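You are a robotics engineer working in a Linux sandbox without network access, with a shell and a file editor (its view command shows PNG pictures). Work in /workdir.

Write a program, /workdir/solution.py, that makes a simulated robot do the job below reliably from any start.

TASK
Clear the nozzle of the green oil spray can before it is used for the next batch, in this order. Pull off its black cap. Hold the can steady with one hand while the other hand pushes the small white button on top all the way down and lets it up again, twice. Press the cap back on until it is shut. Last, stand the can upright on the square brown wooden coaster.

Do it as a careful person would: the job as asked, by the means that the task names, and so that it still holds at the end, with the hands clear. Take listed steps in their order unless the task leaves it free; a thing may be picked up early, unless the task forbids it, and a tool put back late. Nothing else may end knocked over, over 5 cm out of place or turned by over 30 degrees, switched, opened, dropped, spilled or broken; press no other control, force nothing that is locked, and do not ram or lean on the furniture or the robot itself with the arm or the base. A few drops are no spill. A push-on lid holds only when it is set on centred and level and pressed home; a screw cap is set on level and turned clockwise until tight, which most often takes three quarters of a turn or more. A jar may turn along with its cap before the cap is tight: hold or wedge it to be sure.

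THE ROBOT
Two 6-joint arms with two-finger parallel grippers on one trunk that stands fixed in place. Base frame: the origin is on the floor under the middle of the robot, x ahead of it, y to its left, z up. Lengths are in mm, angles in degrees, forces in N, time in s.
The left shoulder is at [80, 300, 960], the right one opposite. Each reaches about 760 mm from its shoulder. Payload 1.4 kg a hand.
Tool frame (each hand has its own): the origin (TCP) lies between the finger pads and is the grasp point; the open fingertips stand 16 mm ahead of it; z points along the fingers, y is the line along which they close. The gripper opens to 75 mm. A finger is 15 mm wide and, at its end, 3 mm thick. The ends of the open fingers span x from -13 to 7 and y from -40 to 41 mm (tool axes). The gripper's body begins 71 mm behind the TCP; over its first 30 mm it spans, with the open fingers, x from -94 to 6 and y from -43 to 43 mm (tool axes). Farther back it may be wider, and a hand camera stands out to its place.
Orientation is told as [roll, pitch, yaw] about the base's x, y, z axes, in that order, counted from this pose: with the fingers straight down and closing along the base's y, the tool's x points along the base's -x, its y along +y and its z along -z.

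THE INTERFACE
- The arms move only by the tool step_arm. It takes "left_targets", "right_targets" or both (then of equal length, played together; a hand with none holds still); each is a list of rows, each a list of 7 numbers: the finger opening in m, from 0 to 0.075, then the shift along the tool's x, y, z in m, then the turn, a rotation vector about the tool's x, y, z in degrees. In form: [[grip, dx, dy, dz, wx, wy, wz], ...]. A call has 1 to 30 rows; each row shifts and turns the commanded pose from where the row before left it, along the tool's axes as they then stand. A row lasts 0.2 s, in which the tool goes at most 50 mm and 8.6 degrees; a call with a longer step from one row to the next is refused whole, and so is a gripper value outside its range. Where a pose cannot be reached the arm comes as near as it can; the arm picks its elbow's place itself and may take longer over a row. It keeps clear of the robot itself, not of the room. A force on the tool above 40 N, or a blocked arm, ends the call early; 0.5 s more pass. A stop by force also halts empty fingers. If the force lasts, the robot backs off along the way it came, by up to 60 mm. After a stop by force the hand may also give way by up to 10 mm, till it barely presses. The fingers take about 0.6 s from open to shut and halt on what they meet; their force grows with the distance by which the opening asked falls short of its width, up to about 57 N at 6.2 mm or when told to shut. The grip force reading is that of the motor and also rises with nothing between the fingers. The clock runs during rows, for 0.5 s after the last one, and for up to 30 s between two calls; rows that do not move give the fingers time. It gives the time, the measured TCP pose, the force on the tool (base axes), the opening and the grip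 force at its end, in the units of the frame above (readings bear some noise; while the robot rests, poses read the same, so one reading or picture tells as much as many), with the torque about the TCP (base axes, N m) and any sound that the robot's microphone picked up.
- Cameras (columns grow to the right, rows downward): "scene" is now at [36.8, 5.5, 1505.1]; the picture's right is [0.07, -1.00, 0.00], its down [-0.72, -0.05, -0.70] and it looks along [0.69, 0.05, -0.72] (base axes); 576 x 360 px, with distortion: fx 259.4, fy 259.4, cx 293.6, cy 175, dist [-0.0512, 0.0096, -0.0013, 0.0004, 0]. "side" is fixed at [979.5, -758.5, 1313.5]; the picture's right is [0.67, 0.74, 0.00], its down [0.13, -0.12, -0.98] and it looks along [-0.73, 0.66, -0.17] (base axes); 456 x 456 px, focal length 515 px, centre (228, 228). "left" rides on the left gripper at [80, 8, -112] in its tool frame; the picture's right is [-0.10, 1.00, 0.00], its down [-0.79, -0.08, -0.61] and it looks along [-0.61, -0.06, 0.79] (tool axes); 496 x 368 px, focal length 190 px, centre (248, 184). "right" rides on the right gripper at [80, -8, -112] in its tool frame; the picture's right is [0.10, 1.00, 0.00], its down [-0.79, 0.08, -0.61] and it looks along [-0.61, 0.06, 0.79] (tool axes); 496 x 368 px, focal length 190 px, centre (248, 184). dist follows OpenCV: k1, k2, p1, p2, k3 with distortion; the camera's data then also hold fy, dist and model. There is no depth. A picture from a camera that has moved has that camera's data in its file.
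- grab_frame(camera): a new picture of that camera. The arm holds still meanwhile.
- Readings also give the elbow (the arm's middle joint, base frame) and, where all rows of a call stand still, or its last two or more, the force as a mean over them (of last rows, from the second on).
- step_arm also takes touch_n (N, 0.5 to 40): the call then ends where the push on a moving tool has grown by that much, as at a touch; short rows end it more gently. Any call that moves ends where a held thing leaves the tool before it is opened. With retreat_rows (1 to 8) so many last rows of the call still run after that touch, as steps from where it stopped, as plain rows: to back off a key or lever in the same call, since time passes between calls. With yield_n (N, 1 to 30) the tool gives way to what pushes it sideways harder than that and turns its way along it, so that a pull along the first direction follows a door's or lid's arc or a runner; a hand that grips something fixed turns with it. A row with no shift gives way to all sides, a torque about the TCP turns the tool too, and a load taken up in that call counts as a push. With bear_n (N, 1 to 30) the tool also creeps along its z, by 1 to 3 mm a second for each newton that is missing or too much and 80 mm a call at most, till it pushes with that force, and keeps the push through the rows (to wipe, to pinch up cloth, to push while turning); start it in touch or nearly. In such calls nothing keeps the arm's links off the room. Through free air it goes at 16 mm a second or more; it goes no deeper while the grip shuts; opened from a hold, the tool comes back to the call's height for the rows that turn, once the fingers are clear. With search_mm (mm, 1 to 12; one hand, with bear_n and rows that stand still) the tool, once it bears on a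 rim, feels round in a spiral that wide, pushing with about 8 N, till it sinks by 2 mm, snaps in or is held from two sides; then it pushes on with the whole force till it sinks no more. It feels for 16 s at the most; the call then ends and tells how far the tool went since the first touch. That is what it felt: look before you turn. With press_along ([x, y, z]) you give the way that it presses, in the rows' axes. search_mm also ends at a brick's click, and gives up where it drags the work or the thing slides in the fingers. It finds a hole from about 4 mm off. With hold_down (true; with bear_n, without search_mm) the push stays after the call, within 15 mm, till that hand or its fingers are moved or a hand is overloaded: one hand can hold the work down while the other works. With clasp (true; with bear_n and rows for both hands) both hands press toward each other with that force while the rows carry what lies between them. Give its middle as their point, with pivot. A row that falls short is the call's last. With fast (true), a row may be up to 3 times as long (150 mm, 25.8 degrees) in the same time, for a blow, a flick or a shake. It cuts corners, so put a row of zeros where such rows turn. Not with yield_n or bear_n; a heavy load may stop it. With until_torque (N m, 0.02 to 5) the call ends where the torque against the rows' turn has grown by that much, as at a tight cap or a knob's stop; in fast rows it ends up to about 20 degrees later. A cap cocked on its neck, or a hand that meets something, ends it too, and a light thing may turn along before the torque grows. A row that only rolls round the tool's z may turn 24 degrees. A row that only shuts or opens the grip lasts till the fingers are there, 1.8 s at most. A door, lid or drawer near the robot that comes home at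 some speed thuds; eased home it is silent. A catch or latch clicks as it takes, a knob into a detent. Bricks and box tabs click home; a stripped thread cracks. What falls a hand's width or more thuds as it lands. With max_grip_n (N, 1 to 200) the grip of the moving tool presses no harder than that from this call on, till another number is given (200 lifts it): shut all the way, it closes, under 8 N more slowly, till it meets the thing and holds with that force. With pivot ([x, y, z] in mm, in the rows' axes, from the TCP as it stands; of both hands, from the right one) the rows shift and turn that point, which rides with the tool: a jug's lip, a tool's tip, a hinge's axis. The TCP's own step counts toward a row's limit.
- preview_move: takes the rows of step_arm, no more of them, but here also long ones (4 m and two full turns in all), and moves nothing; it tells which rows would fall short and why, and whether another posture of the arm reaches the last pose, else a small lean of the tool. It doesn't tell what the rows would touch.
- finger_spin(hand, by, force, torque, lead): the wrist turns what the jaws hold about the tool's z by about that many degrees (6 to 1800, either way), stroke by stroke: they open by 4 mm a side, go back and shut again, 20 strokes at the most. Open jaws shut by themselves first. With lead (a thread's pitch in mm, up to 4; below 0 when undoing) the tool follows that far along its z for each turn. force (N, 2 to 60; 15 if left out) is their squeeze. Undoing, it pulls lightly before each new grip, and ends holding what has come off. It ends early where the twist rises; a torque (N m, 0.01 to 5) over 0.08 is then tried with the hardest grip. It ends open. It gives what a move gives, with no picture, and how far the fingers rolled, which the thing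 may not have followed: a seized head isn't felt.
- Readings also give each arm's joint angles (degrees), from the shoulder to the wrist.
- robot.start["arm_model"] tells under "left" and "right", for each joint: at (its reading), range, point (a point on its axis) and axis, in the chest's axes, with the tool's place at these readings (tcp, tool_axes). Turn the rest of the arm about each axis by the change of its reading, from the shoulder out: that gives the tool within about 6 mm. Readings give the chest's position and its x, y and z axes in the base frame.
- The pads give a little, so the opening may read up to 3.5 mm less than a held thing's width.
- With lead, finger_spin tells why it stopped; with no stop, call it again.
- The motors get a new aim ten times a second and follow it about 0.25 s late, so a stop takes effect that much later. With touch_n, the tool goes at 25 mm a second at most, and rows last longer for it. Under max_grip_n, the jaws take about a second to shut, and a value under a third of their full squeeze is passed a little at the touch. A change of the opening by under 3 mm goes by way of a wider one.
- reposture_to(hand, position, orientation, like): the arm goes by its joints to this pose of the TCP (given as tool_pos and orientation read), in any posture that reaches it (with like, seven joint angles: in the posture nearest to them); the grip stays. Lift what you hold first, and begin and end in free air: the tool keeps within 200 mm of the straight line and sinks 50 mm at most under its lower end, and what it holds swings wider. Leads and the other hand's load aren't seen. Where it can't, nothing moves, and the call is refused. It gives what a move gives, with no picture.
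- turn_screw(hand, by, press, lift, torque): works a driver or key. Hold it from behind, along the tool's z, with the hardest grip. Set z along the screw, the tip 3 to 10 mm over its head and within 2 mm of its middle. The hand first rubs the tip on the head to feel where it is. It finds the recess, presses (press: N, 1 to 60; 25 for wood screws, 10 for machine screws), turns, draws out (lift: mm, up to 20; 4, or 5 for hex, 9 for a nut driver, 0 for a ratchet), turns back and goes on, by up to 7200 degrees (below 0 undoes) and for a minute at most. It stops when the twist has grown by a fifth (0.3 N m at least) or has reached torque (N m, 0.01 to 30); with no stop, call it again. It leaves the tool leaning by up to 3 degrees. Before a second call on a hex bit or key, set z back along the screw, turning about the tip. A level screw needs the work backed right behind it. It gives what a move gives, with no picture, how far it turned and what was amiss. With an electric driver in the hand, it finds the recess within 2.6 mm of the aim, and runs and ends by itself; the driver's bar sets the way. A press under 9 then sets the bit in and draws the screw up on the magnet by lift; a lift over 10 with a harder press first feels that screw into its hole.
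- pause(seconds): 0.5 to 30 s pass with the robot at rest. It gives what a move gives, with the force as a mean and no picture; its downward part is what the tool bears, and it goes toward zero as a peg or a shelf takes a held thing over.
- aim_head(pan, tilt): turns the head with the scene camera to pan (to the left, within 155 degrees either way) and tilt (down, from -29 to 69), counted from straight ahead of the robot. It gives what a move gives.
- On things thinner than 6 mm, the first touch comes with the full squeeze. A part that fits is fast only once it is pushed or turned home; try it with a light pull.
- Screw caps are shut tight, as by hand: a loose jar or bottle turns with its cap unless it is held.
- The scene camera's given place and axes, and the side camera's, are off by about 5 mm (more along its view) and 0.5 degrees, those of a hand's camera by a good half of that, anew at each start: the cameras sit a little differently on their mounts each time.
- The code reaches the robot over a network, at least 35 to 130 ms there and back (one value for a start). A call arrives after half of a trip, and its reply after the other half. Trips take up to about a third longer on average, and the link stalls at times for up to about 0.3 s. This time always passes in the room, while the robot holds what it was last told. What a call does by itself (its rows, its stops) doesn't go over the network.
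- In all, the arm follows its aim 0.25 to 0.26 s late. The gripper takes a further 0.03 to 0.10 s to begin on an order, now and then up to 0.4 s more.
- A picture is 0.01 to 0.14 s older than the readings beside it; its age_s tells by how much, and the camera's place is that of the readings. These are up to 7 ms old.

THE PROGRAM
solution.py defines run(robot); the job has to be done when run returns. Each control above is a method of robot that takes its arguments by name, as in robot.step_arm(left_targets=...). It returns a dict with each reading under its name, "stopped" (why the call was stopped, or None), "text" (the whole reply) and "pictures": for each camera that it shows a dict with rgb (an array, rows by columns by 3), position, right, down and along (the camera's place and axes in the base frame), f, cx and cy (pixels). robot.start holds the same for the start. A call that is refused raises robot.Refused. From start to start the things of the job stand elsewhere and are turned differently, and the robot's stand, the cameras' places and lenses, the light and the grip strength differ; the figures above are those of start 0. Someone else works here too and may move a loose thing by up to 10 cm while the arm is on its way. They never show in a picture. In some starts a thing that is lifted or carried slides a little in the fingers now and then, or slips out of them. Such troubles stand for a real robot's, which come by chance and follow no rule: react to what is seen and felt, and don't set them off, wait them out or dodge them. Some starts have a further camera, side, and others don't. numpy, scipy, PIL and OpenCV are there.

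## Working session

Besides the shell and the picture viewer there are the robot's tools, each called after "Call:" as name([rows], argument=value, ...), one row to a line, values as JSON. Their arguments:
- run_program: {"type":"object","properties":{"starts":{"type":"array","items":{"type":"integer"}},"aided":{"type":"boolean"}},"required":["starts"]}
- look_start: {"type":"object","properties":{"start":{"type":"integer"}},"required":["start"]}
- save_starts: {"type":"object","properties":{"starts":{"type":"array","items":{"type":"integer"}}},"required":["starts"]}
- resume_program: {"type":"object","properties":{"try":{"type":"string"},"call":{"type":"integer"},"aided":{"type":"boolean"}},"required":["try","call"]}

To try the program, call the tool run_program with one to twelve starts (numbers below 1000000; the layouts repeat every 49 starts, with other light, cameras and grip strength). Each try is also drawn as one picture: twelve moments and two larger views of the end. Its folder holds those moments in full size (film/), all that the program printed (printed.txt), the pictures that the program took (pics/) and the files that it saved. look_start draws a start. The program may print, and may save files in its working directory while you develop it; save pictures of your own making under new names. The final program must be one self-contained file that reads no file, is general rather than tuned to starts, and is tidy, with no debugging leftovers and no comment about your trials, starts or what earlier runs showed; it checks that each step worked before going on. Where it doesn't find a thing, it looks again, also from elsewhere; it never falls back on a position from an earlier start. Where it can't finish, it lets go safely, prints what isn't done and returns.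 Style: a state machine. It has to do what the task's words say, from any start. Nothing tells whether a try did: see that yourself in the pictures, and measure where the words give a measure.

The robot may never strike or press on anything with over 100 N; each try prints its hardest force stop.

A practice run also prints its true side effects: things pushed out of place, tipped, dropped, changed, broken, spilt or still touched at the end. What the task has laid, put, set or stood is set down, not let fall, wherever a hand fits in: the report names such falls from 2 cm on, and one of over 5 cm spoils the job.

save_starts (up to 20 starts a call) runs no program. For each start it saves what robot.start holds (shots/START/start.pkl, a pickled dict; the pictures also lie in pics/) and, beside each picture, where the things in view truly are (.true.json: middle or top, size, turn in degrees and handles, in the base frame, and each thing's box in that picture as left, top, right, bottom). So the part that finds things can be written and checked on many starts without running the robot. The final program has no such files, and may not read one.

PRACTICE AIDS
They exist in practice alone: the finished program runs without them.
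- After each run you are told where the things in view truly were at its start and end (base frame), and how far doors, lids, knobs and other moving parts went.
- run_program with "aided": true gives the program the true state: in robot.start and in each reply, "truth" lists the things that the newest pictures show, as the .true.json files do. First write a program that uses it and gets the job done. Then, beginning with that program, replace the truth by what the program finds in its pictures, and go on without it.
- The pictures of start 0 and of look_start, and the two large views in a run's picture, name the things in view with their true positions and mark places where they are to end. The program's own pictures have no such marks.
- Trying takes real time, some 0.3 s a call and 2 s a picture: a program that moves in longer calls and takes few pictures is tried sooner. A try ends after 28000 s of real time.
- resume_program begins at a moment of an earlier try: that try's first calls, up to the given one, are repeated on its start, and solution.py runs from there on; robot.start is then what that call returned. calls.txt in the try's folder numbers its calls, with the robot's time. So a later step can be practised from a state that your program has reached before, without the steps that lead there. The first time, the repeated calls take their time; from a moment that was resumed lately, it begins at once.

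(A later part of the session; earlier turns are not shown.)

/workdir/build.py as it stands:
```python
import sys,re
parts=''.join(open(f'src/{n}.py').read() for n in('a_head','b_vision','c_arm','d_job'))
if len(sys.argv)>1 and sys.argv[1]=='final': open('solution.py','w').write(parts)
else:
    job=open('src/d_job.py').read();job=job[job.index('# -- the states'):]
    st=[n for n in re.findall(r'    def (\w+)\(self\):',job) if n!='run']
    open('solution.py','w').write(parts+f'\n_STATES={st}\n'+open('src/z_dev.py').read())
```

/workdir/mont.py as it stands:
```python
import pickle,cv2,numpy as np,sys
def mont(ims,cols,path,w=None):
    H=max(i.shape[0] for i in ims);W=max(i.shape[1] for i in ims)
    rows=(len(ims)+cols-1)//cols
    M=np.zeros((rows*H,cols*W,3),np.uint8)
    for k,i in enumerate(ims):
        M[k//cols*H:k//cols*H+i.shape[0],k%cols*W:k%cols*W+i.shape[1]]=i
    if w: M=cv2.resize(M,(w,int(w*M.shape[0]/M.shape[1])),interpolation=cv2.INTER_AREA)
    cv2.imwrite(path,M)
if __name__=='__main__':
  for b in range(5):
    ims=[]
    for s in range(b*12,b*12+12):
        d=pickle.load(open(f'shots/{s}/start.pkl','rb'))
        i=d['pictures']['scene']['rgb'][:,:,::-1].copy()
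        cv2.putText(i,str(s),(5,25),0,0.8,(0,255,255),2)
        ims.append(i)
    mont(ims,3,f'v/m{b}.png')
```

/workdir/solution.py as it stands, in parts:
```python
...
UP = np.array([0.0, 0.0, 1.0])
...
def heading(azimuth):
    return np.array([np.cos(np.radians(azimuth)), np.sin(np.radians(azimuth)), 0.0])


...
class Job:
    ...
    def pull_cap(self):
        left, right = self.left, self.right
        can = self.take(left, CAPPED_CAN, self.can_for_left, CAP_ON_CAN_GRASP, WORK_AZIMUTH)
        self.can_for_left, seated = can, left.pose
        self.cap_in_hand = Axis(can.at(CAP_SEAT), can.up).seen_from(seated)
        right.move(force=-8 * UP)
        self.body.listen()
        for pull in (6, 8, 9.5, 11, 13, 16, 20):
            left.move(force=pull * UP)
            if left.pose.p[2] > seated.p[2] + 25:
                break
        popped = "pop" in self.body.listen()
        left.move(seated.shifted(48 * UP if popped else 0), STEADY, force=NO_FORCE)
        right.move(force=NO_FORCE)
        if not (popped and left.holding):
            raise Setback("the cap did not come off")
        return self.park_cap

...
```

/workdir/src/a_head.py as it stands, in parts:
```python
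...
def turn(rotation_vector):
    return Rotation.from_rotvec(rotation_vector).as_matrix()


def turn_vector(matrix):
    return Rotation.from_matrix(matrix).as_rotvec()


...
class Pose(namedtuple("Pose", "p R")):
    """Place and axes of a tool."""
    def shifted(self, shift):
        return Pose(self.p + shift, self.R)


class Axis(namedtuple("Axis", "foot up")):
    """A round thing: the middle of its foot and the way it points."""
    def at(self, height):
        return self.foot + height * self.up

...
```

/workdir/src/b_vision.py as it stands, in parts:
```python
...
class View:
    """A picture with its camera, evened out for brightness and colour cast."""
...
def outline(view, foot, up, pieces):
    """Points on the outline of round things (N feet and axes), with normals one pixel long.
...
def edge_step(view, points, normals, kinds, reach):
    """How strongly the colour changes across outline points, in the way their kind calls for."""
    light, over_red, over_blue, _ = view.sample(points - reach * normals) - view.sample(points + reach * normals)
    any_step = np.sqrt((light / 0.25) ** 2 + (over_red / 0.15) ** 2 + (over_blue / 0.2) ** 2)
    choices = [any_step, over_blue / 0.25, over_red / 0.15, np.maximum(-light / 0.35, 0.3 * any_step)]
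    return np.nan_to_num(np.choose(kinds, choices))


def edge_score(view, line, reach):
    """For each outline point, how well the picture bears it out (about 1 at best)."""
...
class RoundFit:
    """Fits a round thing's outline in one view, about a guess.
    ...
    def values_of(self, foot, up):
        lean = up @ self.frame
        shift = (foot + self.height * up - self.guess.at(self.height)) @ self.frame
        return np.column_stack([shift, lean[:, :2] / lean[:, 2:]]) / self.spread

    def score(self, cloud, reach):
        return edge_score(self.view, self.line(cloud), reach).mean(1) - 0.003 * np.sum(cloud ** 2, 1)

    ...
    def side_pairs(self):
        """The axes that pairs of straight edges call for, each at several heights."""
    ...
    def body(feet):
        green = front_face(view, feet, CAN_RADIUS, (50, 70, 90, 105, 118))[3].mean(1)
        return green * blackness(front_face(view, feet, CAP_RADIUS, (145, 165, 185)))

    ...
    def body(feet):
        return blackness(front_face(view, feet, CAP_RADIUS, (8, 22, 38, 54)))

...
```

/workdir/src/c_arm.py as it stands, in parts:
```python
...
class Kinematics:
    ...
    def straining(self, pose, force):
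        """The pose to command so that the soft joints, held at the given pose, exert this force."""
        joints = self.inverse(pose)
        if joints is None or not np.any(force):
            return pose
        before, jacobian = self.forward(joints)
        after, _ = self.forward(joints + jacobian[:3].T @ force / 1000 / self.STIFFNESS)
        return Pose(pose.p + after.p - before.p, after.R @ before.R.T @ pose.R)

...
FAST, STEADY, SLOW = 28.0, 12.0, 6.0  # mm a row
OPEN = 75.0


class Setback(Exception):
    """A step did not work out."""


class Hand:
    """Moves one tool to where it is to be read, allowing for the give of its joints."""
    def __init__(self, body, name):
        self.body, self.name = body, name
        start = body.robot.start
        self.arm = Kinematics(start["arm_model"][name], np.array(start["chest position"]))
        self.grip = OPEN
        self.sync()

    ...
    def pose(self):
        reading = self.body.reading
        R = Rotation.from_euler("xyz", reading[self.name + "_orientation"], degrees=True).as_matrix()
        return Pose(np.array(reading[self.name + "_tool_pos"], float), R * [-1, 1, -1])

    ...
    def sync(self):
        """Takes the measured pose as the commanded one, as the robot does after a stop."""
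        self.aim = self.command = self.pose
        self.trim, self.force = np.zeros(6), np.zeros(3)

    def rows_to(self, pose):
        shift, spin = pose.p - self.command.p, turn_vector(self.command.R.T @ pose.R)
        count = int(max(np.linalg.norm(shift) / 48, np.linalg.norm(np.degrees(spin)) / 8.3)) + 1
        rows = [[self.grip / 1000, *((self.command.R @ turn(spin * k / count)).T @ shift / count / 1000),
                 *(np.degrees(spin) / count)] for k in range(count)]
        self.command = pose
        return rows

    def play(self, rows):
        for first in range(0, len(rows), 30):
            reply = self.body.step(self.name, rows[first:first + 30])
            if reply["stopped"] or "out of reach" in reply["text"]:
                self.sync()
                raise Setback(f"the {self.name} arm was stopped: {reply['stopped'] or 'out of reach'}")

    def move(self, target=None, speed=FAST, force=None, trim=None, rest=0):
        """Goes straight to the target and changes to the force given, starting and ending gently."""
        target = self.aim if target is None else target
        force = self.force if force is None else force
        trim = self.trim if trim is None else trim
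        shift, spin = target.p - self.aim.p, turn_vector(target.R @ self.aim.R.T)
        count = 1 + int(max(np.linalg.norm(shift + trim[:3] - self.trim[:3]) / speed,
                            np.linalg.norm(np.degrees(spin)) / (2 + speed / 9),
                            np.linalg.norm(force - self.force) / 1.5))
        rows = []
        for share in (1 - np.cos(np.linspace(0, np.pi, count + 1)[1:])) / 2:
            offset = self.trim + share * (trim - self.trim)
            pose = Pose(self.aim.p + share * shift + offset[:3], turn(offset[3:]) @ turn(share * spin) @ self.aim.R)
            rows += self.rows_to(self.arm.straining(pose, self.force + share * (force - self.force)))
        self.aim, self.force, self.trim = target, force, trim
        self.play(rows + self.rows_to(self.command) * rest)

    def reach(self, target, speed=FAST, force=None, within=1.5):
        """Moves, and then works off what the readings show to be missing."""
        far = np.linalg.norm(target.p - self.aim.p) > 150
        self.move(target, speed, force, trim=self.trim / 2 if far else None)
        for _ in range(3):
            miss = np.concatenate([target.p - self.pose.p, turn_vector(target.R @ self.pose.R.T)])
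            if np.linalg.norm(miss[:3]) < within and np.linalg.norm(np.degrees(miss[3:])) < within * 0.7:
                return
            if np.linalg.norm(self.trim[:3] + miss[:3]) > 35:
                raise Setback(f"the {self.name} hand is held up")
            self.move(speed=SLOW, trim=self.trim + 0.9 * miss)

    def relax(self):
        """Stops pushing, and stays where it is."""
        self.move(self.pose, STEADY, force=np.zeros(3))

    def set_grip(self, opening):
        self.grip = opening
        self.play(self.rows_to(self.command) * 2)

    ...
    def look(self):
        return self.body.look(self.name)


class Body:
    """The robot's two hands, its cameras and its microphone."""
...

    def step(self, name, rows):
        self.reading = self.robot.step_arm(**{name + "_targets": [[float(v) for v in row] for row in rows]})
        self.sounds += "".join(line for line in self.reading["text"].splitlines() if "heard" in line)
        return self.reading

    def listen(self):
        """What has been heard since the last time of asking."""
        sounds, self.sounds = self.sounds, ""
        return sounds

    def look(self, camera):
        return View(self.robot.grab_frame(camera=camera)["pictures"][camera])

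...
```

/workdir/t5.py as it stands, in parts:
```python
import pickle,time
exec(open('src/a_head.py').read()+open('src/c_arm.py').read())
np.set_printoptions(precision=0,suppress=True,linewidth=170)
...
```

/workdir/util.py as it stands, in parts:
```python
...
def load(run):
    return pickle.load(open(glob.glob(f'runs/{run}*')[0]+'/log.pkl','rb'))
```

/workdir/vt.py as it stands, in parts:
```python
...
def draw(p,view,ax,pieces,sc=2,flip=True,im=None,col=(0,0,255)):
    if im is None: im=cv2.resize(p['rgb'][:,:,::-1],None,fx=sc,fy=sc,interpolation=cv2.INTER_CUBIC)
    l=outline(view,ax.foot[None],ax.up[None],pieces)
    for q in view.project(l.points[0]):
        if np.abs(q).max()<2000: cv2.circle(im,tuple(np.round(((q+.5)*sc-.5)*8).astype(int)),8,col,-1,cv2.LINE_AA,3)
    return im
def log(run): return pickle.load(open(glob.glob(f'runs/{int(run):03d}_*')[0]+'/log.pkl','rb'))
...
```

```bash
cd /workdir; cat > lg.py <<'E'
import pickle,sys,numpy as np
from scipy.spatial.transform import Rotation as Rot
np.set_printoptions(precision=0,suppress=True,linewidth=200)
def ang(R):
    z=R[:,2];return np.degrees([np.arctan2(z[1],z[0]),-np.arcsin(z[2]),np.arcsin(R[2,1])])
def f(v): return '('+' '.join(f'{x:.0f}' for x in v)+')'
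L=pickle.load(open(f'runs/{int(sys.argv[1]):03d}_start{sys.argv[2]}/log.pkl','rb'));a,b=int(sys.argv[3]),int(sys.argv[4]);last=None
for e in L:
    if e[0]=='call' and 'left_force' in e[3]: last=e[3]
    if not a<=e[1]<=b: continue
    T=e[4];tr=' '.join(f"{k[-3:]}{f(T[k]['centre'])}t{T[k].get('tilt')}" for k in('oil spray can','spray can cap') if k in T)
    if 'spray button' in T: tr+=f" btn{T['spray button'].get('now')}"
    if e[0]=='move':
        d=e[3];print(e[1],e[2][0],'aim',f(d['aim'][0]),'err',f(d['pose'][0]-d['aim'][0]),f(ang(d['pose'][1])-ang(d['aim'][1])),'trim',f(d['trim'][:3]),'F',f'{d["force"][2]:.0f}','read',f(last[e[2]+'_force']),'w',d['w'],tr)
    if e[0]=='fit':
        d=e[3];o=d['out'];print(e[1],'fit',f(o[0]+d['height']*o[1]),f(np.degrees(o[1][:2])),round(d['q'],2))
E
for x in "4 46 56" "46 48 54" "32 57 67" "39 57 63" "21 59 67" "7 65 72" "15 22 26"; do echo start $x; python lg.py 14 $x; done
```

```text
start 4 46 56
47 r aim (411 98 1055) err (1 0 -3) (-0 0 1) trim (1 2 -0) F -8 read (1 1 8) w 55.4 can(412 102 1016)t0 cap(412 103 1105)t0
48 l aim (412 102 1115) err (0 -0 2) (0 -0 0) trim (1 -1 -3) F 6 read (-4 1 -7) w 56.0 can(412 102 1016)t0 cap(412 103 1105)t0
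49 l aim (412 102 1115) err (0 -0 3) (0 -0 0) trim (1 -1 -3) F 8 read (-3 0 -10) w 56.0 can(412 102 1016)t0 cap(412 103 1105)t0
50 l aim (412 102 1115) err (-0 -1 3) (0 -1 0) trim (1 -1 -3) F 10 read (0 0 -6) w 56.0 can(412 102 1016)t0 cap(412 103 1105)t0
51 l aim (412 102 1115) err (0 -1 4) (0 -1 0) trim (1 -1 -3) F 11 read (-2 0 -11) w 56.0 can(412 102 1016)t0 cap(412 103 1105)t0
52 l aim (412 102 1115) err (0 -1 4) (0 -1 0) trim (1 -1 -3) F 13 read (-3 0 -13) w 56.0 can(413 102 1016)t0 cap(412 103 1105)t0
53 l aim (412 102 1115) err (1 -1 7) (0 -1 1) trim (1 -1 -3) F 16 read (-0 1 -12) w 56.0 can(415 103 1018)t1 cap(413 103 1107)t1
54 l aim (412 102 1115) err (4 -2 14) (1 -2 2) trim (1 -1 -3) F 20 read (1 2 -13) w 56.0 can(420 102 1025)t2 cap(416 102 1113)t2
55 l aim (412 102 1116) err (2 1 1) (0 -0 0) trim (1 -1 -3) F 0 read (1 0 2) w 56.0 can(414 103 1016)t1 cap(414 103 1105)t1
56 r aim (411 98 1055) err (3 1 -0) (-0 -0 0) trim (1 2 -0) F 0 read (0 -2 0) w 55.4 can(414 103 1016)t1 cap(414 103 1105)t1
start 46 48 54
48 fit (420 116 1106) (5 -2) 0.69
50 r aim (419 109 1045) err (1 1 -3) (-0 0 1) trim (0 3 -2) F -8 read (1 -1 8) w 55.3 can(417 110 1016)t0 cap(417 110 1104)t0
51 l aim (419 119 1104) err (6 -6 19) (1 -4 3) trim (1 -0 -4) F 6 read (2 1 -0) w 57.1 can(417 110 1016)t0 cap(425 104 1124)t5
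52 l aim (419 119 1104) err (8 -8 27) (1 -5 4) trim (1 -0 -4) F 8 read (-0 -0 -2) w 57.1 can(417 110 1016)t0 cap(427 102 1133)t7
53 l aim (417 118 1104) err (0 -1 1) (0 -0 0) trim (1 -0 -4) F 0 read (-1 1 2) w 57.1 can(417 109 1016)t0 cap(417 109 1106)t0
54 r aim (419 109 1045) err (1 1 -1) (-0 0 0) trim (0 3 -2) F 0 read (-0 -1 0) w 55.3 can(417 110 1016)t0 cap(418 109 1106)t0
start 32 57 67
58 r aim (442 90 1073) err (0 1 -3) (0 0 1) trim (2 3 -2) F -8 read (-1 -2 9) w 55.4 can(460 95 1016)t0 cap(460 95 1105)t0
59 l aim (463 93 1110) err (2 0 1) (1 -0 1) trim (-3 -2 -6) F 6 read (-1 2 -6) w 56.3 can(460 95 1016)t0 cap(460 95 1105)t0
60 l aim (463 93 1110) err (3 0 1) (1 -1 1) trim (-3 -2 -6) F 8 read (-2 1 -7) w 56.3 can(460 95 1016)t0 cap(460 95 1105)t0
61 l aim (463 93 1110) err (3 0 2) (1 -1 1) trim (-3 -2 -6) F 10 read (-4 1 -11) w 56.3 can(460 95 1016)t0 cap(460 95 1105)t0
62 l aim (463 93 1110) err (2 0 2) (1 -1 1) trim (-3 -2 -6) F 11 read (-4 1 -13) w 56.3 can(460 96 1016)t0 cap(460 95 1105)t0
63 l aim (463 93 1110) err (3 0 3) (1 -1 1) trim (-3 -2 -6) F 13 read (6 1 -8) w 56.3 can(460 96 1017)t0 cap(460 95 1105)t0
64 l aim (463 93 1110) err (3 0 5) (1 -1 1) trim (-3 -2 -6) F 16 read (-7 2 -19) w 56.3 can(461 96 1018)t1 cap(461 95 1107)t1
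65 l aim (463 93 1110) err (4 -1 11) (1 -2 2) trim (-3 -2 -6) F 20 read (-5 4 -20) w 56.3 can(464 96 1023)t2 cap(462 95 1112)t2
66 l aim (465 94 1110) err (-2 -0 -0) (-0 -0 -0) trim (-3 -2 -6) F 0 read (-5 1 -2) w 56.1 can(458 96 1016)t0 cap(458 95 1105)t1
67 r aim (442 90 1073) err (-1 1 1) (0 0 1) trim (2 3 -2) F 0 read (-3 -2 0) w 55.4 can(458 96 1016)t0 cap(458 95 1105)t1
start 39 57 63
58 r aim (523 116 1037) err (0 1 -2) (-0 0 0) trim (2 2 -5) F -8 read (-9 -5 6) w 55.3 can(509 112 1016)t0 cap(509 112 1104)t0
59 l aim (507 115 1129) err (1 -0 2) (0 -0 0) trim (-2 -0 8) F 6 read (-2 0 -6) w 56.7 can(509 112 1016)t0 cap(509 112 1105)t0
60 l aim (507 115 1129) err (1 0 3) (1 -0 0) trim (-2 -0 8) F 8 read (0 -2 -8) w 56.7 can(509 112 1016)t0 cap(509 112 1105)t0
61 l aim (507 115 1129) err (1 -0 3) (0 -0 0) trim (-2 -0 8) F 10 read (-6 -0 -11) w 56.7 can(510 112 1016)t0 cap(509 112 1105)t0
62 l aim (507 115 1129) err (1 -0 4) (1 -0 1) trim (-2 -0 8) F 11 read (5 1 -5) w 56.7 can(510 112 1016)t0 cap(509 112 1105)t0
63 l aim (508 116 1129) err (0 0 0) (0 0 0) trim (0 0 0) F 0 read (-1 -0 -0) w 56.7 can(509 113 1016)t0 cap(509 113 1105)t0
start 21 59 67
60 r aim (507 94 1051) err (1 0 -2) (0 0 0) trim (2 2 -2) F -8 read (-4 -2 6) w 55.2 can(508 98 1016)t0 cap(509 98 1105)t0
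61 l aim (512 92 1114) err (2 1 2) (1 -0 1) trim (2 -1 -4) F 6 read (0 0 -3) w 56.4 can(509 98 1016)t0 cap(509 98 1105)t0
62 l aim (512 92 1114) err (3 1 2) (1 -0 1) trim (2 -1 -4) F 8 read (-7 2 -11) w 56.4 can(509 98 1016)t0 cap(509 98 1105)t0
63 l aim (512 92 1114) err (3 1 2) (1 -0 1) trim (2 -1 -4) F 10 read (-7 3 -12) w 56.4 can(509 98 1016)t0 cap(509 98 1105)t1
64 l aim (512 92 1114) err (3 1 3) (1 -0 1) trim (2 -1 -4) F 11 read (2 0 -6) w 56.4 can(509 98 1016)t0 cap(509 98 1105)t1
65 l aim (512 92 1114) err (3 1 4) (1 -0 1) trim (2 -1 -4) F 13 read (8 0 -4) w 56.4 can(509 98 1017)t0 cap(510 97 1105)t0
66 l aim (512 92 1114) err (4 0 7) (1 -1 2) trim (2 -1 -4) F 16 read (13 0 -2) w 56.4 can(511 97 1019)t0 cap(511 97 1108)t0
67 l aim (517 94 1124) err (0 0 0) (0 0 0) trim (0 0 0) F 0 read (1 0 -0) w 56.1 can(514 99 1025)t2 cap(512 97 1114)t2
start 7 65 72
65 fit (417 89 1129) (-5 -1) 0.6
67 r aim (436 106 1047) err (-1 -1 -3) (-0 1 1) trim (-1 -1 5) F -8 read (2 2 8) w 55.4 can(417 99 1016)t0 cap(417 99 1105)t0
68 l aim (417 91 1129) err (1 -1 2) (0 -0 0) trim (1 -1 -3) F 6 read (1 1 -4) w 56.8 can(417 99 1016)t0 cap(417 99 1105)t0
69 l aim (417 91 1129) err (4 -5 22) (-0 -4 2) trim (1 -1 -3) F 8 read (-1 0 -3) w 56.8 can(418 98 1016)t0 cap(422 93 1125)t4
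70 l aim (417 91 1129) err (11 -9 47) (1 -8 7) trim (1 -1 -3) F 10 read (2 -0 -1) w 56.8 can(418 98 1016)t0 cap(431 89 1148)t10
71 l aim (417 91 1177) err (1 -1 -3) (-0 0 -0) trim (1 -1 -3) F 0 read (-4 -0 -6) w 56.8 can(417 98 1016)t0 cap(417 98 1149)t1
72 r aim (436 106 1047) err (-1 -1 -1) (-0 0 0) trim (-1 -1 5) F 0 read (2 1 -1) w 55.4 can(417 98 1016)t0 cap(417 98 1149)t1
start 15 22 26
22 fit (534 115 1029) (7 3) 0.63
24 r aim (532 111 1051) err (0 1 -1) (-0 -0 -0) trim (-1 1 14) F 2 read (1 -1 -6) w 55.5 can(518 118 1036)t1 cap(517 118 1124)t1
25 r aim (474 84 1051) err (2 5 26) (-0 -3 -3) trim (-1 1 14) F 2 read (4 3 0) w 55.5 can(466 89 1018)t6 cap(457 87 1106)t6
26 r aim (474 84 1051) err (2 4 25) (-0 -3 -3) trim (-3 -4 -10) F 2 read (3 4 4) w 55.5 can(466 88 1018)t6 cap(457 86 1106)t6
```

```bash
cd /workdir; ls runs/014_start15/film; python - <<'E'
import cv2,glob
from mont import mont
fs=sorted(glob.glob('runs/014_start15/film/*'))
print([cv2.imread(f).shape for f in fs][:2])
i=cv2.imread('runs/014_start15/film.png');cv2.imwrite('v/a.png',i[400:])
E
cat runs/014_start15/calls.txt | tail -5; python - <<'E'
import pickle
L=pickle.load(open('/workdir/runs/014_start15/log.pkl','rb'))
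for e in L:
    if e[0]=='call' and e[1]>=23: print(e[1],{k[6:]:v for k,v in e[3].items() if k.startswith('right') and k[6:] in('force','gripper_width','finger_force','wrist_torque')})
E
```

```text
00_0s.png
01_5s.png
02_11s.png
03_11s.png
04_12s.png
05_17s.png
06_22s.png
07_28s.png
08_33s.png
09_33s.png
10_38s.png
11_38s.png
[(400, 640, 3), (400, 640, 3)]
22 30.6 s grab_frame
23 33.1 s step_arm
24 34.5 s step_arm
25 36.8 s step_arm
26 38.2 s step_arm
23 {'force': [2.9, 1.8, -0.1], 'wrist_torque': [0.07, -0.06, 0.06], 'gripper_width': 55.5, 'finger_force': 58.0}
24 {'force': [0.8, -0.9, -5.5], 'wrist_torque': [0.09, -0.03, -0.04], 'gripper_width': 55.5, 'finger_force': 58.4}
25 {'force': [4.3, 2.9, 0.1], 'wrist_torque': [0.01, 0.1, 0.0], 'gripper_width': 55.5, 'finger_force': 57.6}
26 {'force': [3.2, 3.8, 4.0], 'wrist_torque': [0.02, 0.08, 0.0], 'gripper_width': 55.5, 'finger_force': 58.0}
```

View /workdir/v/a.png

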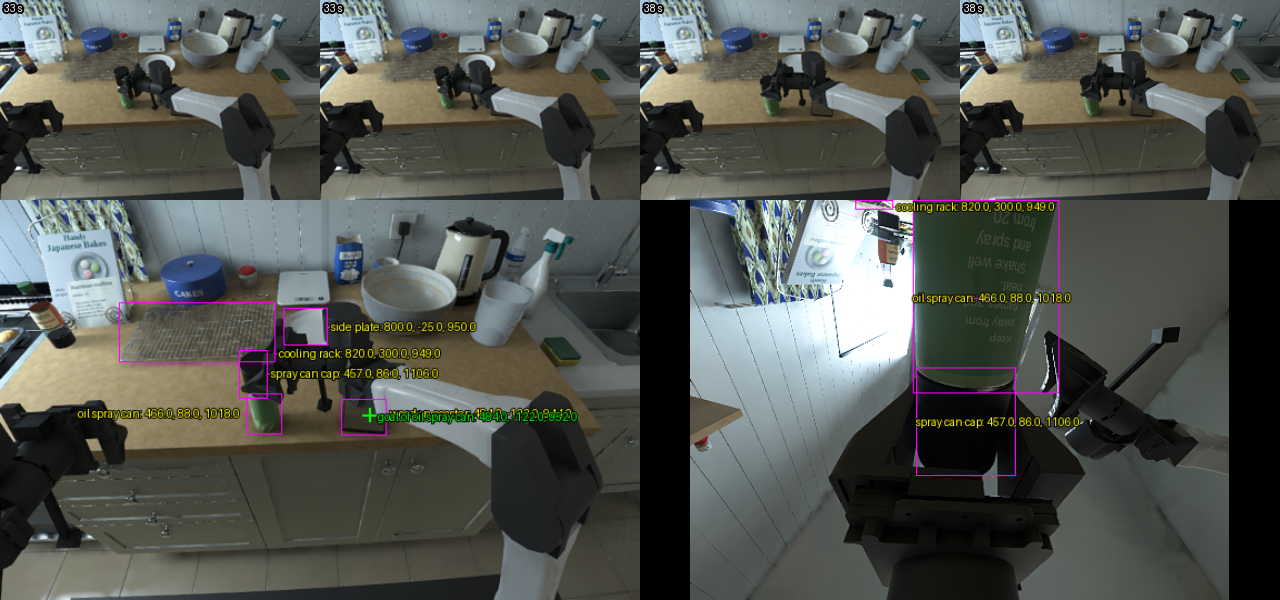

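```bash
cd /workdir; python - <<'E'
s=open('src/c_arm.py').read()
s=s.replace('''        """The pose to command so that the soft joints, held at the given pose, exert this force."""''','''        """The pose to command so that the soft joints, held at the given pose, exert this force and torque."""''')
s=s.replace("jacobian[:3].T @ force / 1000 / self.STIFFNESS","jacobian.T @ (force * [1e-3, 1e-3, 1e-3, 1, 1, 1]) / self.STIFFNESS")
s=s.replace("self.trim, self.force = np.zeros(6), np.zeros(3)","self.trim, self.force = np.zeros(6), NO_FORCE")
s=s.replace("force=np.zeros(3))","force=NO_FORCE)")
s=s.replace("np.linalg.norm(force - self.force) / 1.5))","np.linalg.norm((force - self.force) * [1, 1, 1, 3, 3, 3]) / 2))")
s=s.replace('''OPEN = 75.0
''','''OPEN = 75.0
NO_FORCE = np.zeros(6)


def upward(newtons, torque=(0.0, 0.0, 0.0)):
    """A force along the upright, with a torque in N m."""
    return np.concatenate([newtons * UP, torque])
''')
open('src/c_arm.py','w').write(s)
s=open('build.py').read()
s=s.replace("else:\n","elif len(sys.argv)>1: open('solution.py','w').write(parts+open(sys.argv[1]).read())\nelse:\n",1)
open('build.py','w').write(s)
E
cat > dev/x1.py <<'E'

import pickle
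np.set_printoptions(precision=1,suppress=True,linewidth=200)
def setup(robot):
    robot.start['arm_model']=MODEL
    b=Body(robot);b.left.grip=b.right.grip=0
    return b
def rep(b,tag):
    T={t['name']:t for t in b.reading.get('truth') or []}
    print(tag,'Lerr',b.left.pose.p-b.left.aim.p,'F',b.reading['left_force'],'T',b.reading['left_wrist_torque'],[(T[k]['centre'],T[k]['tilt']) for k in('oil spray can','spray can cap') if k in T],b.listen())
def run(robot):
    b=setup(robot);L,R=b.left,b.right
    ax=heading(-78)
    try:
        R.move(force=upward(-6));L.move(force=upward(6));rep(b,'pull')
        for m in (.2,-.2,.4,-.4,.6,-.6,.9,-.9,1.2,-1.2):
            R.move(force=upward(-6,-m*ax));L.move(force=upward(6,m*ax));rep(b,m)
            if L.pose.p[2]-L.aim.p[2]>15: break
    except Setback as e: print(e)
E
python - <<'E'
import pickle
d=pickle.load(open('/workdir/shots/32/start.pkl','rb'))
s=open('/workdir/dev/x1.py').read()
open('/workdir/dev/x1.py','w').write('\nMODEL='+repr(d['arm_model'])+s)
E
python build.py dev/x1.py
```

```text
(no output)
```

Call:
resume_program(try="runs/014_start32", call=57, aided=true)

```text
start 32: the program crashed; ended at 76 s after 0 calls; force stops 0; side effects: oil spray is still touched; oil spray/cap is still touched; picture: runs/015_start32/film.png
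truly, at the start (base frame, mm): oil spray can middle [550.0, -139.0, 1016.0], turned 25.0 degrees; wooden coaster middle [584.0, -301.0, 944.0], turned 78.0 degrees; spray can cap middle [550.0, -139.0, 1104.0], turned 25.0 degrees; right baking cupboard door middle [468.0, -446.0, 525.0], turned to 0.0 degrees (shut 0.0, open 108.0)
truly, at the end (base frame, mm): oil spray can middle [460.0, 95.0, 1016.0], turned 66.0 degrees; wooden coaster middle [584.0, -301.0, 944.0], turned 78.0 degrees; spray can cap middle [460.0, 95.0, 1105.0], turned 66.0 degrees; side plate middle [800.0, -25.0, 950.0], turned -90.0 degrees; cooling rack middle [820.0, 300.0, 949.0], turned -90.0 degrees
truly, parts that move: right baking cupboard door turns from 0 (shut) to 108 (open) degrees: 0 at the start, 0 to 0 on the way, 0 at the end
Traceback (most recent call last):
  File "solution.py", line 913, in run
    R.move(force=upward(-6));L.move(force=upward(6));rep(b,'pull')
    ~~~~~~^^^^^^^^^^^^^^^^^^
  File "solution.py", line 537, in move
    np.linalg.norm((force - self.force) * [1, 1, 1, 3, 3, 3]) / 2))
                    ~~~~~~^~~~~~~~~~~~
ValueError: operands could not be broadcast together with shapes (6,) (3,)
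```

```bash
cd /workdir; sed -i '/^NO_FORCE = np.zeros(3)/d' src/d_job.py; python build.py dev/x1.py
```

```text
(no output)
```

Call:
resume_program(try="runs/014_start32", call=57, aided=true)

```text
start 32: the program ran to its end; ended at 97 s after 20 calls; force stops 0; side effects: oil spray is still touched; oil spray/cap is still touched; picture: runs/016_start32/film.png
truly, at the start (base frame, mm): oil spray can middle [550.0, -139.0, 1016.0], turned 25.0 degrees; wooden coaster middle [584.0, -301.0, 944.0], turned 78.0 degrees; spray can cap middle [550.0, -139.0, 1104.0], turned 25.0 degrees; right baking cupboard door middle [468.0, -446.0, 525.0], turned to 0.0 degrees (shut 0.0, open 108.0)
truly, at the end (base frame, mm): oil spray can middle [462.0, 95.0, 1017.0], turned 65.0 degrees; spray button middle [465.0, 94.0, 1102.0], slid to -0.0 (shut 0.0, open 3.0); wooden coaster middle [584.0, -301.0, 944.0], turned 78.0 degrees; spray can cap middle [486.0, 88.0, 1156.0], turned 64.0 degrees; side plate middle [800.0, -25.0, 950.0], turned -90.0 degrees; cooling rack middle [820.0, 300.0, 949.0], turned -90.0 degrees
truly, parts that move: right baking cupboard door turns from 0 (shut) to 108 (open) degrees: 0 at the start, 0 to 0 on the way, 0 at the end; spray button slides from 0 (shut) to 3 (open) mm: -0 at the start, -0 to -0 on the way, -0 at the end
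pull Lerr [-0.2 -0.3  1.4] F [2.9, 2.8, -1.7] T [0.0, 0.23, -0.04] [([460.0, 95.0, 1016.0], 0), ([460.0, 95.0, 1105.0], 0)] 
0.2 Lerr [ 0.1 -0.3  1.5] F [-0.6, 1.4, -6.0] T [-0.02, 0.22, 0.02] [([460.0, 95.0, 1016.0], 0), ([460.0, 95.0, 1105.0], 0)] 
-0.2 Lerr [-0.4 -0.3  1.3] F [3.4, 1.2, -3.5] T [-0.08, -0.02, -0.01] [([460.0, 95.0, 1016.0], 0), ([460.0, 95.0, 1105.0], 0)] 
0.4 Lerr [ 0.3 -0.2  1.5] F [-3.9, 1.2, -8.1] T [-0.12, 0.26, -0.05] [([460.0, 95.0, 1016.0], 0), ([460.0, 95.0, 1105.0], 0)] 
-0.4 Lerr [ 1.  -0.5  1.1] F [-5.5, 1.4, -9.4] T [-0.05, -0.46, 0.01] [([463.0, 96.0, 1016.0], 1), ([461.0, 95.0, 1105.0], 1)] 
0.6 Lerr [ 0.7 -0.2  1.6] F [-7.0, 2.2, -11.9] T [-0.22, 0.46, 0.07] [([460.0, 95.0, 1016.0], 0), ([460.0, 95.0, 1105.0], 0)] 
-0.6 Lerr [ 0.9 -0.2  1.2] F [-2.1, 0.0, -8.2] T [-0.09, -0.73, 0.08] [([463.0, 96.0, 1016.0], 1), ([462.0, 95.0, 1105.0], 1)] 
0.9 Lerr [ 0.3 -0.4  2.3] F [0.6, 1.5, -6.0] T [-0.19, 0.79, 0.0] [([459.0, 95.0, 1016.0], 1), ([460.0, 95.0, 1105.0], 0)] 
-0.9 Lerr [0.9 0.  7. ] F [3.5, 0.7, -0.4] T [0.16, -0.15, -0.01] [([469.0, 97.0, 1018.0], 6), ([461.0, 95.0, 1111.0], 1)] heard: pop
1.2 Lerr [24.3 -7.4 50.5] F [1.6, 0.2, 1.4] T [0.03, 0.17, 0.01] [([462.0, 95.0, 1017.0], 2), ([486.0, 88.0, 1156.0], 16)]
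```

```bash
cd /workdir; python - <<'E'
s=open('src/c_arm.py').read()
a=s.index('    def play(self, rows)');b=s.index('    def reach(self')
s=s[:a]+'''    def path(self, target=None, speed=FAST, force=None, trim=None, count=None):
        """Rows that go straight to the target and change to the force given, starting and ending gently."""
        target = self.aim if target is None else target
        force = self.force if force is None else force
        trim = self.trim if trim is None else trim
        shift, spin = target.p - self.aim.p, turn_vector(target.R @ self.aim.R.T)
        count = count or 1 + int(max(np.linalg.norm(shift + trim[:3] - self.trim[:3]) / speed,
                                     np.linalg.norm(np.degrees(spin)) / (2 + speed / 9),
                                     np.linalg.norm(force - self.force) / 2))
        rows = []
        for share in (1 - np.cos(np.linspace(0, np.pi, count + 1)[1:])) / 2:
            offset = self.trim + share * (trim - self.trim)
            pose = Pose(self.aim.p + share * shift + offset[:3], turn(offset[3:]) @ turn(share * spin) @ self.aim.R)
            rows += self.rows_to(self.arm.straining(pose, self.force + share * (force - self.force)))
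        self.aim, self.force, self.trim = target, force, trim
        return rows

    def still(self, count):
        return [[self.grip / 1000] + [0.0] * 6] * count

    def move(self, target=None, speed=FAST, force=None, trim=None):
        self.body.play({self: self.path(target, speed, force, trim)})

'''+s[b:]
s=s.replace("self.play(self.rows_to(self.command) * 2)","self.body.play({self: self.still(2)})")
a=s.index('    def step(self, name');b=s.index('    def listen')
s=s[:a]+'''    def play(self, rows):
        """Plays each hand's rows together. A hand with fewer rows waits at its last."""
        length = max(map(len, rows.values()))
        rows = {hand: np.array(own + hand.still(length - len(own))).tolist() for hand, own in rows.items()}
        for first in range(0, length, 30):
            reply = self.robot.step_arm(**{hand.name + "_targets": own[first:first + 30] for hand, own in rows.items()})
            self.reading = reply
            self.sounds += "".join(line for line in reply["text"].splitlines() if "heard" in line)
            if reply["stopped"] or "out of reach" in reply["text"]:
                for hand in rows:
                    hand.sync()
                raise Setback(reply["stopped"] or "a pose was out of reach")

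'''+s[b:]
open('src/c_arm.py','w').write(s)
s=open('dev/x1.py').read();h=s[:s.index('def run(robot)')]
open('dev/xh.py','w').write(h)
open('dev/x2.py','w').write(h+'''
def run(robot):
    b=setup(robot);L,R=b.left,b.right
    try:
        b.play({L:L.path(force=upward(7),count=4),R:R.path(force=upward(-7),count=4)});rep(b,'pull')
        for F in (11,14,17,20,23,26):
            b.play({L:L.path(force=upward(F),count=6)+L.still(1)+L.path(force=upward(7),count=4),R:R.path(force=upward(-F+1),count=6)+R.still(1)+R.path(force=upward(-7),count=4)});rep(b,F)
            if L.pose.p[2]-L.aim.p[2]>15: break
    except Setback as e: print(e)
''')
open('dev/x3.py','w').write(h+'''
def run(robot):
    b=setup(robot);L,R=b.left,b.right
    def btn(): return [t.get('now') for t in b.reading.get('truth') if t['name']=='spray button']
    a=L.aim
    for prof in ([(12,6)],[(14,7)],[(16,7)],[(18,7)],[(20,7)],[(24,7)],[(20,7),(20,3)],[(20,7),(20,8)],[(16,7),(16,8)],[(13,7),(13,8)],[(22,7),(22,1),(13,3)],[(22,7),(22,1),(11,3)],[(20,14)],[(20,14)]):
        try:
            rows=[]
            for F,n in prof: rows+=L.path(force=upward(-F),count=n)
            lag=np.linalg.norm(L.command.p-a.p)
            b.play({L:rows});print(prof,'lag',round(lag),(L.pose.p-a.p),b.reading['left_force'],btn(),b.listen())
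        except Setback as e: print(prof,'lag',round(lag),e,b.reading['left_force'],btn(),b.listen())
        L.move(a.shifted(5*UP),force=NO_FORCE);L.move(a)
''')
E
python build.py dev/x2.py
```

```text
(no output)
```

Call:
resume_program(try="runs/014_start32", call=57, aided=true)

```text
start 32: the program ran to its end; ended at 95 s after 7 calls; force stops 0; side effects: oil spray is still touched; oil spray/cap is still touched; picture: runs/017_start32/film.png
truly, at the start (base frame, mm): oil spray can middle [550.0, -139.0, 1016.0], turned 25.0 degrees; wooden coaster middle [584.0, -301.0, 944.0], turned 78.0 degrees; spray can cap middle [550.0, -139.0, 1104.0], turned 25.0 degrees; right baking cupboard door middle [468.0, -446.0, 525.0], turned to 0.0 degrees (shut 0.0, open 108.0)
truly, at the end (base frame, mm): oil spray can middle [459.0, 96.0, 1016.0], turned 67.0 degrees; spray button middle [459.0, 96.0, 1101.0], slid to -0.0 (shut 0.0, open 3.0); wooden coaster middle [584.0, -301.0, 944.0], turned 78.0 degrees; spray can cap middle [461.0, 84.0, 1149.0], turned 64.0 degrees; side plate middle [800.0, -25.0, 950.0], turned -90.0 degrees; cooling rack middle [820.0, 300.0, 949.0], turned -90.0 degrees
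truly, parts that move: right baking cupboard door turns from 0 (shut) to 108 (open) degrees: 0 at the start, 0 to 0 on the way, 0 at the end; spray button slides from 0 (shut) to 3 (open) mm: -0 at the start, -0 to -0 on the way, -0 at the end
pull Lerr [ 0.1 -0.5  1.6] F [-1.3, 2.1, -7.3] T [-0.13, -0.08, 0.04] [([460.0, 95.0, 1016.0], 0), ([460.0, 95.0, 1105.0], 0)] 
11 Lerr [ 0.1 -0.5  1.4] F [-7.2, 3.3, -13.3] T [-0.36, -0.1, 0.05] [([460.0, 95.0, 1016.0], 0), ([460.0, 95.0, 1105.0], 0)] 
14 Lerr [-0.3 -0.4  1.7] F [-2.9, 1.1, -7.6] T [-0.02, -0.08, 0.05] [([459.0, 95.0, 1016.0], 0), ([460.0, 95.0, 1105.0], 0)] 
17 Lerr [-0.3  0.   1.8] F [8.0, -0.5, -0.1] T [0.09, 0.1, 0.14] [([459.0, 96.0, 1016.0], 0), ([460.0, 95.0, 1105.0], 0)] 
20 Lerr [-0.8  0.2  1.5] F [9.6, -0.6, 3.0] T [0.21, 0.27, 0.04] [([459.0, 96.0, 1016.0], 0), ([459.0, 96.0, 1105.0], 0)] 
23 Lerr [-1.   0.   2.9] F [3.4, -0.5, -2.5] T [0.21, 0.08, 0.1] [([459.0, 96.0, 1016.0], 0), ([459.0, 96.0, 1106.0], 0)] heard: pop
26 Lerr [  0.5 -10.5  43.4] F [-0.6, 0.9, 1.3] T [0.0, -0.03, -0.03] [([459.0, 96.0, 1016.0], 0), ([461.0, 84.0, 1149.0], 9)]
```

```bash
cd /workdir; python build.py dev/x3.py
```

```text
(no output)
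```

Call:
resume_program(try="runs/014_start1", call=98, aided=true)

```text
start 1: the program ran to its end; ended at 197 s after 42 calls; force stops 0; side effects: oil spray is still touched; oil spray button is still touched; picture: runs/018_start1/film.png
truly, at the start (base frame, mm): oil spray can middle [548.0, 131.0, 1016.0], turned -132.0 degrees; wooden coaster middle [553.0, -94.0, 944.0], turned -90.0 degrees; spray can cap middle [548.0, 131.0, 1104.0], turned -132.0 degrees; right baking cupboard door middle [518.0, -346.0, 525.0], turned to 0.0 degrees (shut 0.0, open 108.0)
truly, at the end (base frame, mm): oil spray can middle [512.0, 99.0, 1016.0], turned -115.0 degrees; spray button middle [512.0, 99.0, 1101.0], slid to -0.0 (shut 0.0, open 3.0); wooden coaster middle [553.0, -94.0, 944.0], turned -90.0 degrees; spray can cap middle [500.0, 254.0, 971.0], turned -93.0 degrees; side plate middle [850.0, 75.0, 950.0], turned -90.0 degrees
truly, parts that move: right baking cupboard door turns from 0 (shut) to 108 (open) degrees: 0 at the start, 0 to 0 on the way, 0 at the end; spray button slides from 0 (shut) to 3 (open) mm: -0 at the start, -0 to -0 on the way, -0 at the end
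[(12, 6)] lag 80 [ 0.3  1.  -7.4] [-1.8, -1.1, 8.7] [] heard: click
[(14, 7)] lag 93 [ 0.3  1.  -9.2] [-2.6, -1.2, 10.8] [] heard: click
[(16, 7)] lag 106 [  0.3   0.7 -10. ] [0.4, -1.5, 16.1] [] heard: click
[(18, 7)] lag 119 [ -0.5   0.3 -10. ] [-0.4, 0.4, 17.1] [] heard: click
[(20, 7)] lag 132 stopped in row 7 (left hand): the arm was blocked; the commanded pose is now the measured one [-3.4, 0.7, -1.0] [] heard: click
[(24, 7)] lag 157 stopped in row 7 (left hand): the arm was blocked; the commanded pose is now the measured one [-4.2, 0.3, 2.9] [] heard: click
[(20, 7), (20, 3)] lag 132 stopped in row 10 (left hand): the arm was blocked; the commanded pose is now the measured one [-3.7, 0.1, -0.6] [] heard: click
[(20, 7), (20, 8)] lag 132 stopped in row 15 (left hand): the arm was blocked; the commanded pose is now the measured one [-3.6, 1.6, 4.4] [] heard: click
[(16, 7), (16, 8)] lag 106 stopped in row 15 (left hand): the arm was blocked; the commanded pose is now the measured one [-2.4, 0.3, 0.1] [] heard: click
[(13, 7), (13, 8)] lag 87 [-2.3  4.3 -7.3] [-2.5, 1.3, 11.2] [] heard: click
[(22, 7), (22, 1), (13, 3)] lag 87 [-1.   4.6 -8.2] [-2.9, -0.2, 10.8] [] heard: click
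[(22, 7), (22, 1), (11, 3)] lag 74 [-0.5  3.  -6.7] [-4.4, 0.6, 7.7] [] heard: click
[(20, 14)] lag 132 stopped in row 14 (left hand): the arm was blocked; the commanded pose is now the measured one [-3.2, 0.6, -0.4] [] heard: click
[(20, 14)] lag 132 stopped in row 14 (left hand): the arm was blocked; the commanded pose is now the measured one [-2.3, -0.1, -0.6] [] heard: click
```

```bash
cd /workdir; cat > dev/x4.py <<'E'
E
cat dev/xh.py > dev/x4.py; cat >> dev/x4.py <<'E'
def run(robot):
    b=setup(robot);L,R=b.left,b.right
    try:
        R.set_grip(OPEN);a=R.aim
        R.reach(Pose(a.p-9*UP-2*heading(90),turn(np.radians(4)*heading(180))@a.R),SLOW);R.set_grip(0)
        b.look('right');b.look('left');print(R.width,L.width)
        b.play({L:L.path(force=upward(7),count=4),R:R.path(force=upward(-7),count=4)});rep(b,'pull')
        for F in (11,14,17,20,23,26):
            b.play({L:L.path(force=upward(F),count=6)+L.still(1)+L.path(force=upward(7),count=4),R:R.path(force=upward(-F+1),count=6)+R.still(1)+R.path(force=upward(-7),count=4)});rep(b,F)
            if L.pose.p[2]-L.aim.p[2]>15: break
    except Setback as e: print(e)
E
python build.py dev/x4.py
```

```text
(no output)
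```

Call:
resume_program(try="runs/014_start32", call=57, aided=true)

```text
start 32: the program ran to its end; ended at 86 s after 10 calls; force stops 0; side effects: oil spray is still touched; oil spray/cap is still touched; picture: runs/019_start32/film.png
truly, at the start (base frame, mm): oil spray can middle [550.0, -139.0, 1016.0], turned 25.0 degrees; wooden coaster middle [584.0, -301.0, 944.0], turned 78.0 degrees; spray can cap middle [550.0, -139.0, 1104.0], turned 25.0 degrees; right baking cupboard door middle [468.0, -446.0, 525.0], turned to 0.0 degrees (shut 0.0, open 108.0)
truly, at the end (base frame, mm): oil spray can middle [460.0, 95.0, 1016.0], turned 66.0 degrees; spray button middle [460.0, 95.0, 1101.0], slid to -0.0 (shut 0.0, open 3.0); wooden coaster middle [584.0, -301.0, 944.0], turned 78.0 degrees; spray can cap middle [461.0, 85.0, 1147.0], turned 64.0 degrees; side plate middle [800.0, -25.0, 950.0], turned -90.0 degrees; cooling rack middle [820.0, 300.0, 949.0], turned -90.0 degrees
truly, parts that move: right baking cupboard door turns from 0 (shut) to 108 (open) degrees: 0 at the start, 0 to 0 on the way, 0 at the end; spray button slides from 0 (shut) to 3 (open) mm: -0 at the start, -0 to -0 on the way, -0 at the end
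55.4 56.3
pull Lerr [ 0.2 -0.6  1.3] F [-6.9, 1.1, -12.5] T [-0.22, -0.16, 0.15] [([460.0, 95.0, 1016.0], 0), ([460.0, 95.0, 1105.0], 0)] 
11 Lerr [ 0.8 -9.7 41.3] F [0.6, 0.1, 1.2] T [-0.01, 0.0, -0.02] [([460.0, 95.0, 1016.0], 0), ([461.0, 85.0, 1147.0], 8)] heard: pop
```

```bash
cd /workdir; cat > t7.py <<'E'
exec(open('vt.py').read())
ims=[]
for s,n in ((32,44),(32,56),(46,39),(46,48),(4,34),(4,45),(7,153),(1,90)):
    for e in pickle.load(open(f'runs/014_start{s}/log.pkl','rb')):
        if e[0]=='fit' and e[1]==n:
            p=e[2][1];v=View(p);d=e[3]
            ims.append(cv2.rotate(draw(p,v,Axis(*d['out']),d['pieces'])[:560,290:710],cv2.ROTATE_180))
mont(ims,4,'v/a.png',1500)
E
python t7.py
```

```text
(no output)
```

View /workdir/v/a.png

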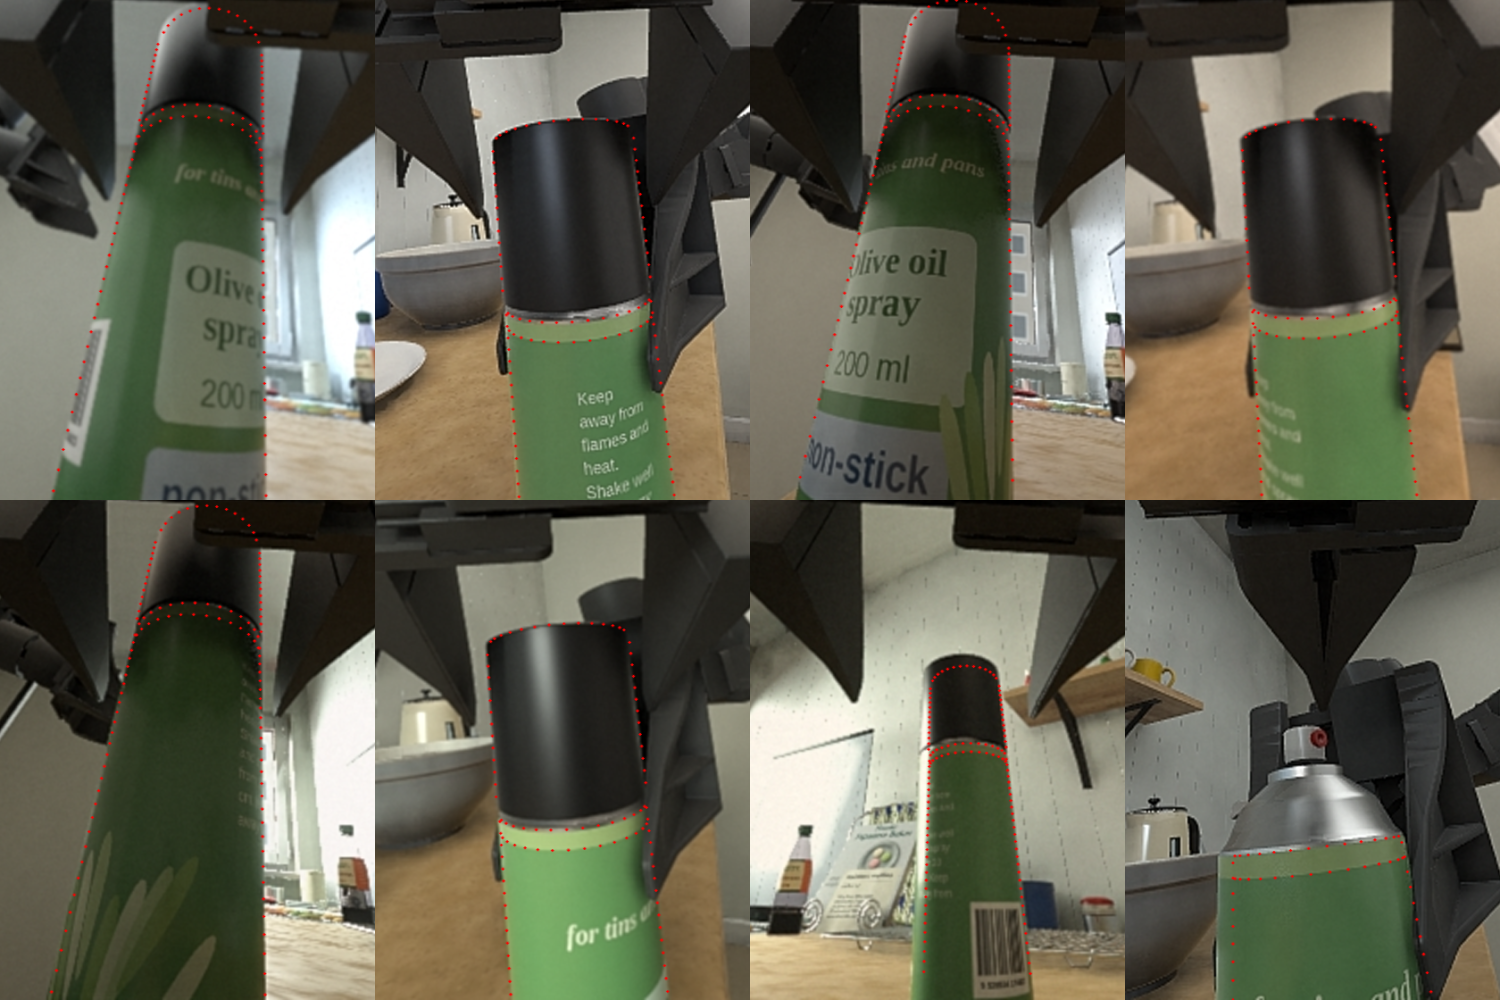

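```bash
cd /workdir; cat >> vt.py <<'E'
def fits(run):
    for f in sorted(glob.glob(f'runs/{int(run):03d}_*/log.pkl')):
        for e in pickle.load(open(f,'rb')):
            if e[0]=='fit': yield int(f.split('start')[1].split('/')[0]),e[1],e[2][0],e[2][1],e[3],e[4]
def refit(p,d,pieces=None):
    f=RoundFit(View(p),pieces or d['pieces'],Axis(*d['guess']),d['height'],(d['spread'][0],d['spread'][2],np.degrees(d['spread'][3])));return f
E
cat > t8.py <<'E'
exec(open('vt.py').read())
from collections import defaultdict
res=defaultdict(list)
for s,n,c,p,d,T in fits(14):
    v=View(p);ax=Axis(*d['out']);l=outline(v,ax.foot[None],ax.up[None],d['pieces'])
    offs=np.arange(-12,12.1,.25)
    if (s,n)==(1,90):
        S=edge_score(v,l._replace(points=l.points[0]+offs[:,None,None]*l.normals[0]),1.2)
        for k in (0,1): print(k,S[:,l.parts==k].sum(1)[::4].round(1))
        f=refit(p,d);sp=f.side_pairs();print(f.score(sp,1.5).max(),f.score(f.values_of(ax.foot[None],ax.up[None]),1.5),np.sort(np.sum(sp**2,1))[[0,-1]])
    offs=np.arange(-2.5,2.51,.1)
    st=edge_step(v,l.points[0]+offs[:,None,None]*l.normals[0],l.normals[0],l.kinds,.8)
    D=np.linalg.norm(ax.at(d['height'])-v.origin)
    for k in range(l.parts.max()+1):
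        m=(l.parts==k)&(st.max(0)>.7)
        if m.sum()>4: res[(c,len(d['pieces']),'far' if D>165 else 'near',k)].append(np.median(offs[st[:,m].argmax(0)]))
o=defaultdict(list)
for k in sorted(res): o[k[:3]].append(f'{k[3]}:{np.median(res[k]):.2f}')
for k in o: print(k,o[k])
E
python t8.py
```

```text
0 [-7.2 -6.9 -6.9 -7.1 -7.2 -7.3 -7.4 -7.2 -6.4 -6.3 -6.  -5.8 -5.6 -5.3 -5.  -4.  -1.8  1.5  4.4  5.1  6.4  6.1  4.4  2.3  1.4]
1 [-5.8 -5.9 -4.5 -3.  -3.3 -3.4 -2.3 -1.  -0.3  0.3  0.5  2.1  4.8  5.4  5.7  4.   3.   2.1  1.8  2.   1.8  1.5  2.3  2.1  1.7]
0.3047146975201249 [0.22] [ 2.9  24.82]
('left', 3, 'far') ['0:-0.05', '1:0.00', '2:0.25', '3:0.08']
('left', 3, 'near') ['0:0.05', '1:-0.17', '2:0.23', '3:0.10']
('left', 5, 'far') ['0:0.25', '1:0.00', '2:0.20', '3:-0.20', '4:-0.30', '5:0.25', '6:0.00']
('left', 5, 'near') ['0:0.30', '1:-0.10', '2:0.60', '3:-0.15', '4:-0.40', '5:0.10', '6:0.10']
('right', 5, 'far') ['0:0.00', '1:0.10', '2:-0.50', '3:0.00', '4:-0.70', '5:-0.50', '6:0.20']
('right', 5, 'near') ['0:0.10', '1:0.10', '2:-0.30', '3:0.33', '4:-0.10', '5:-0.20', '6:0.30']
```

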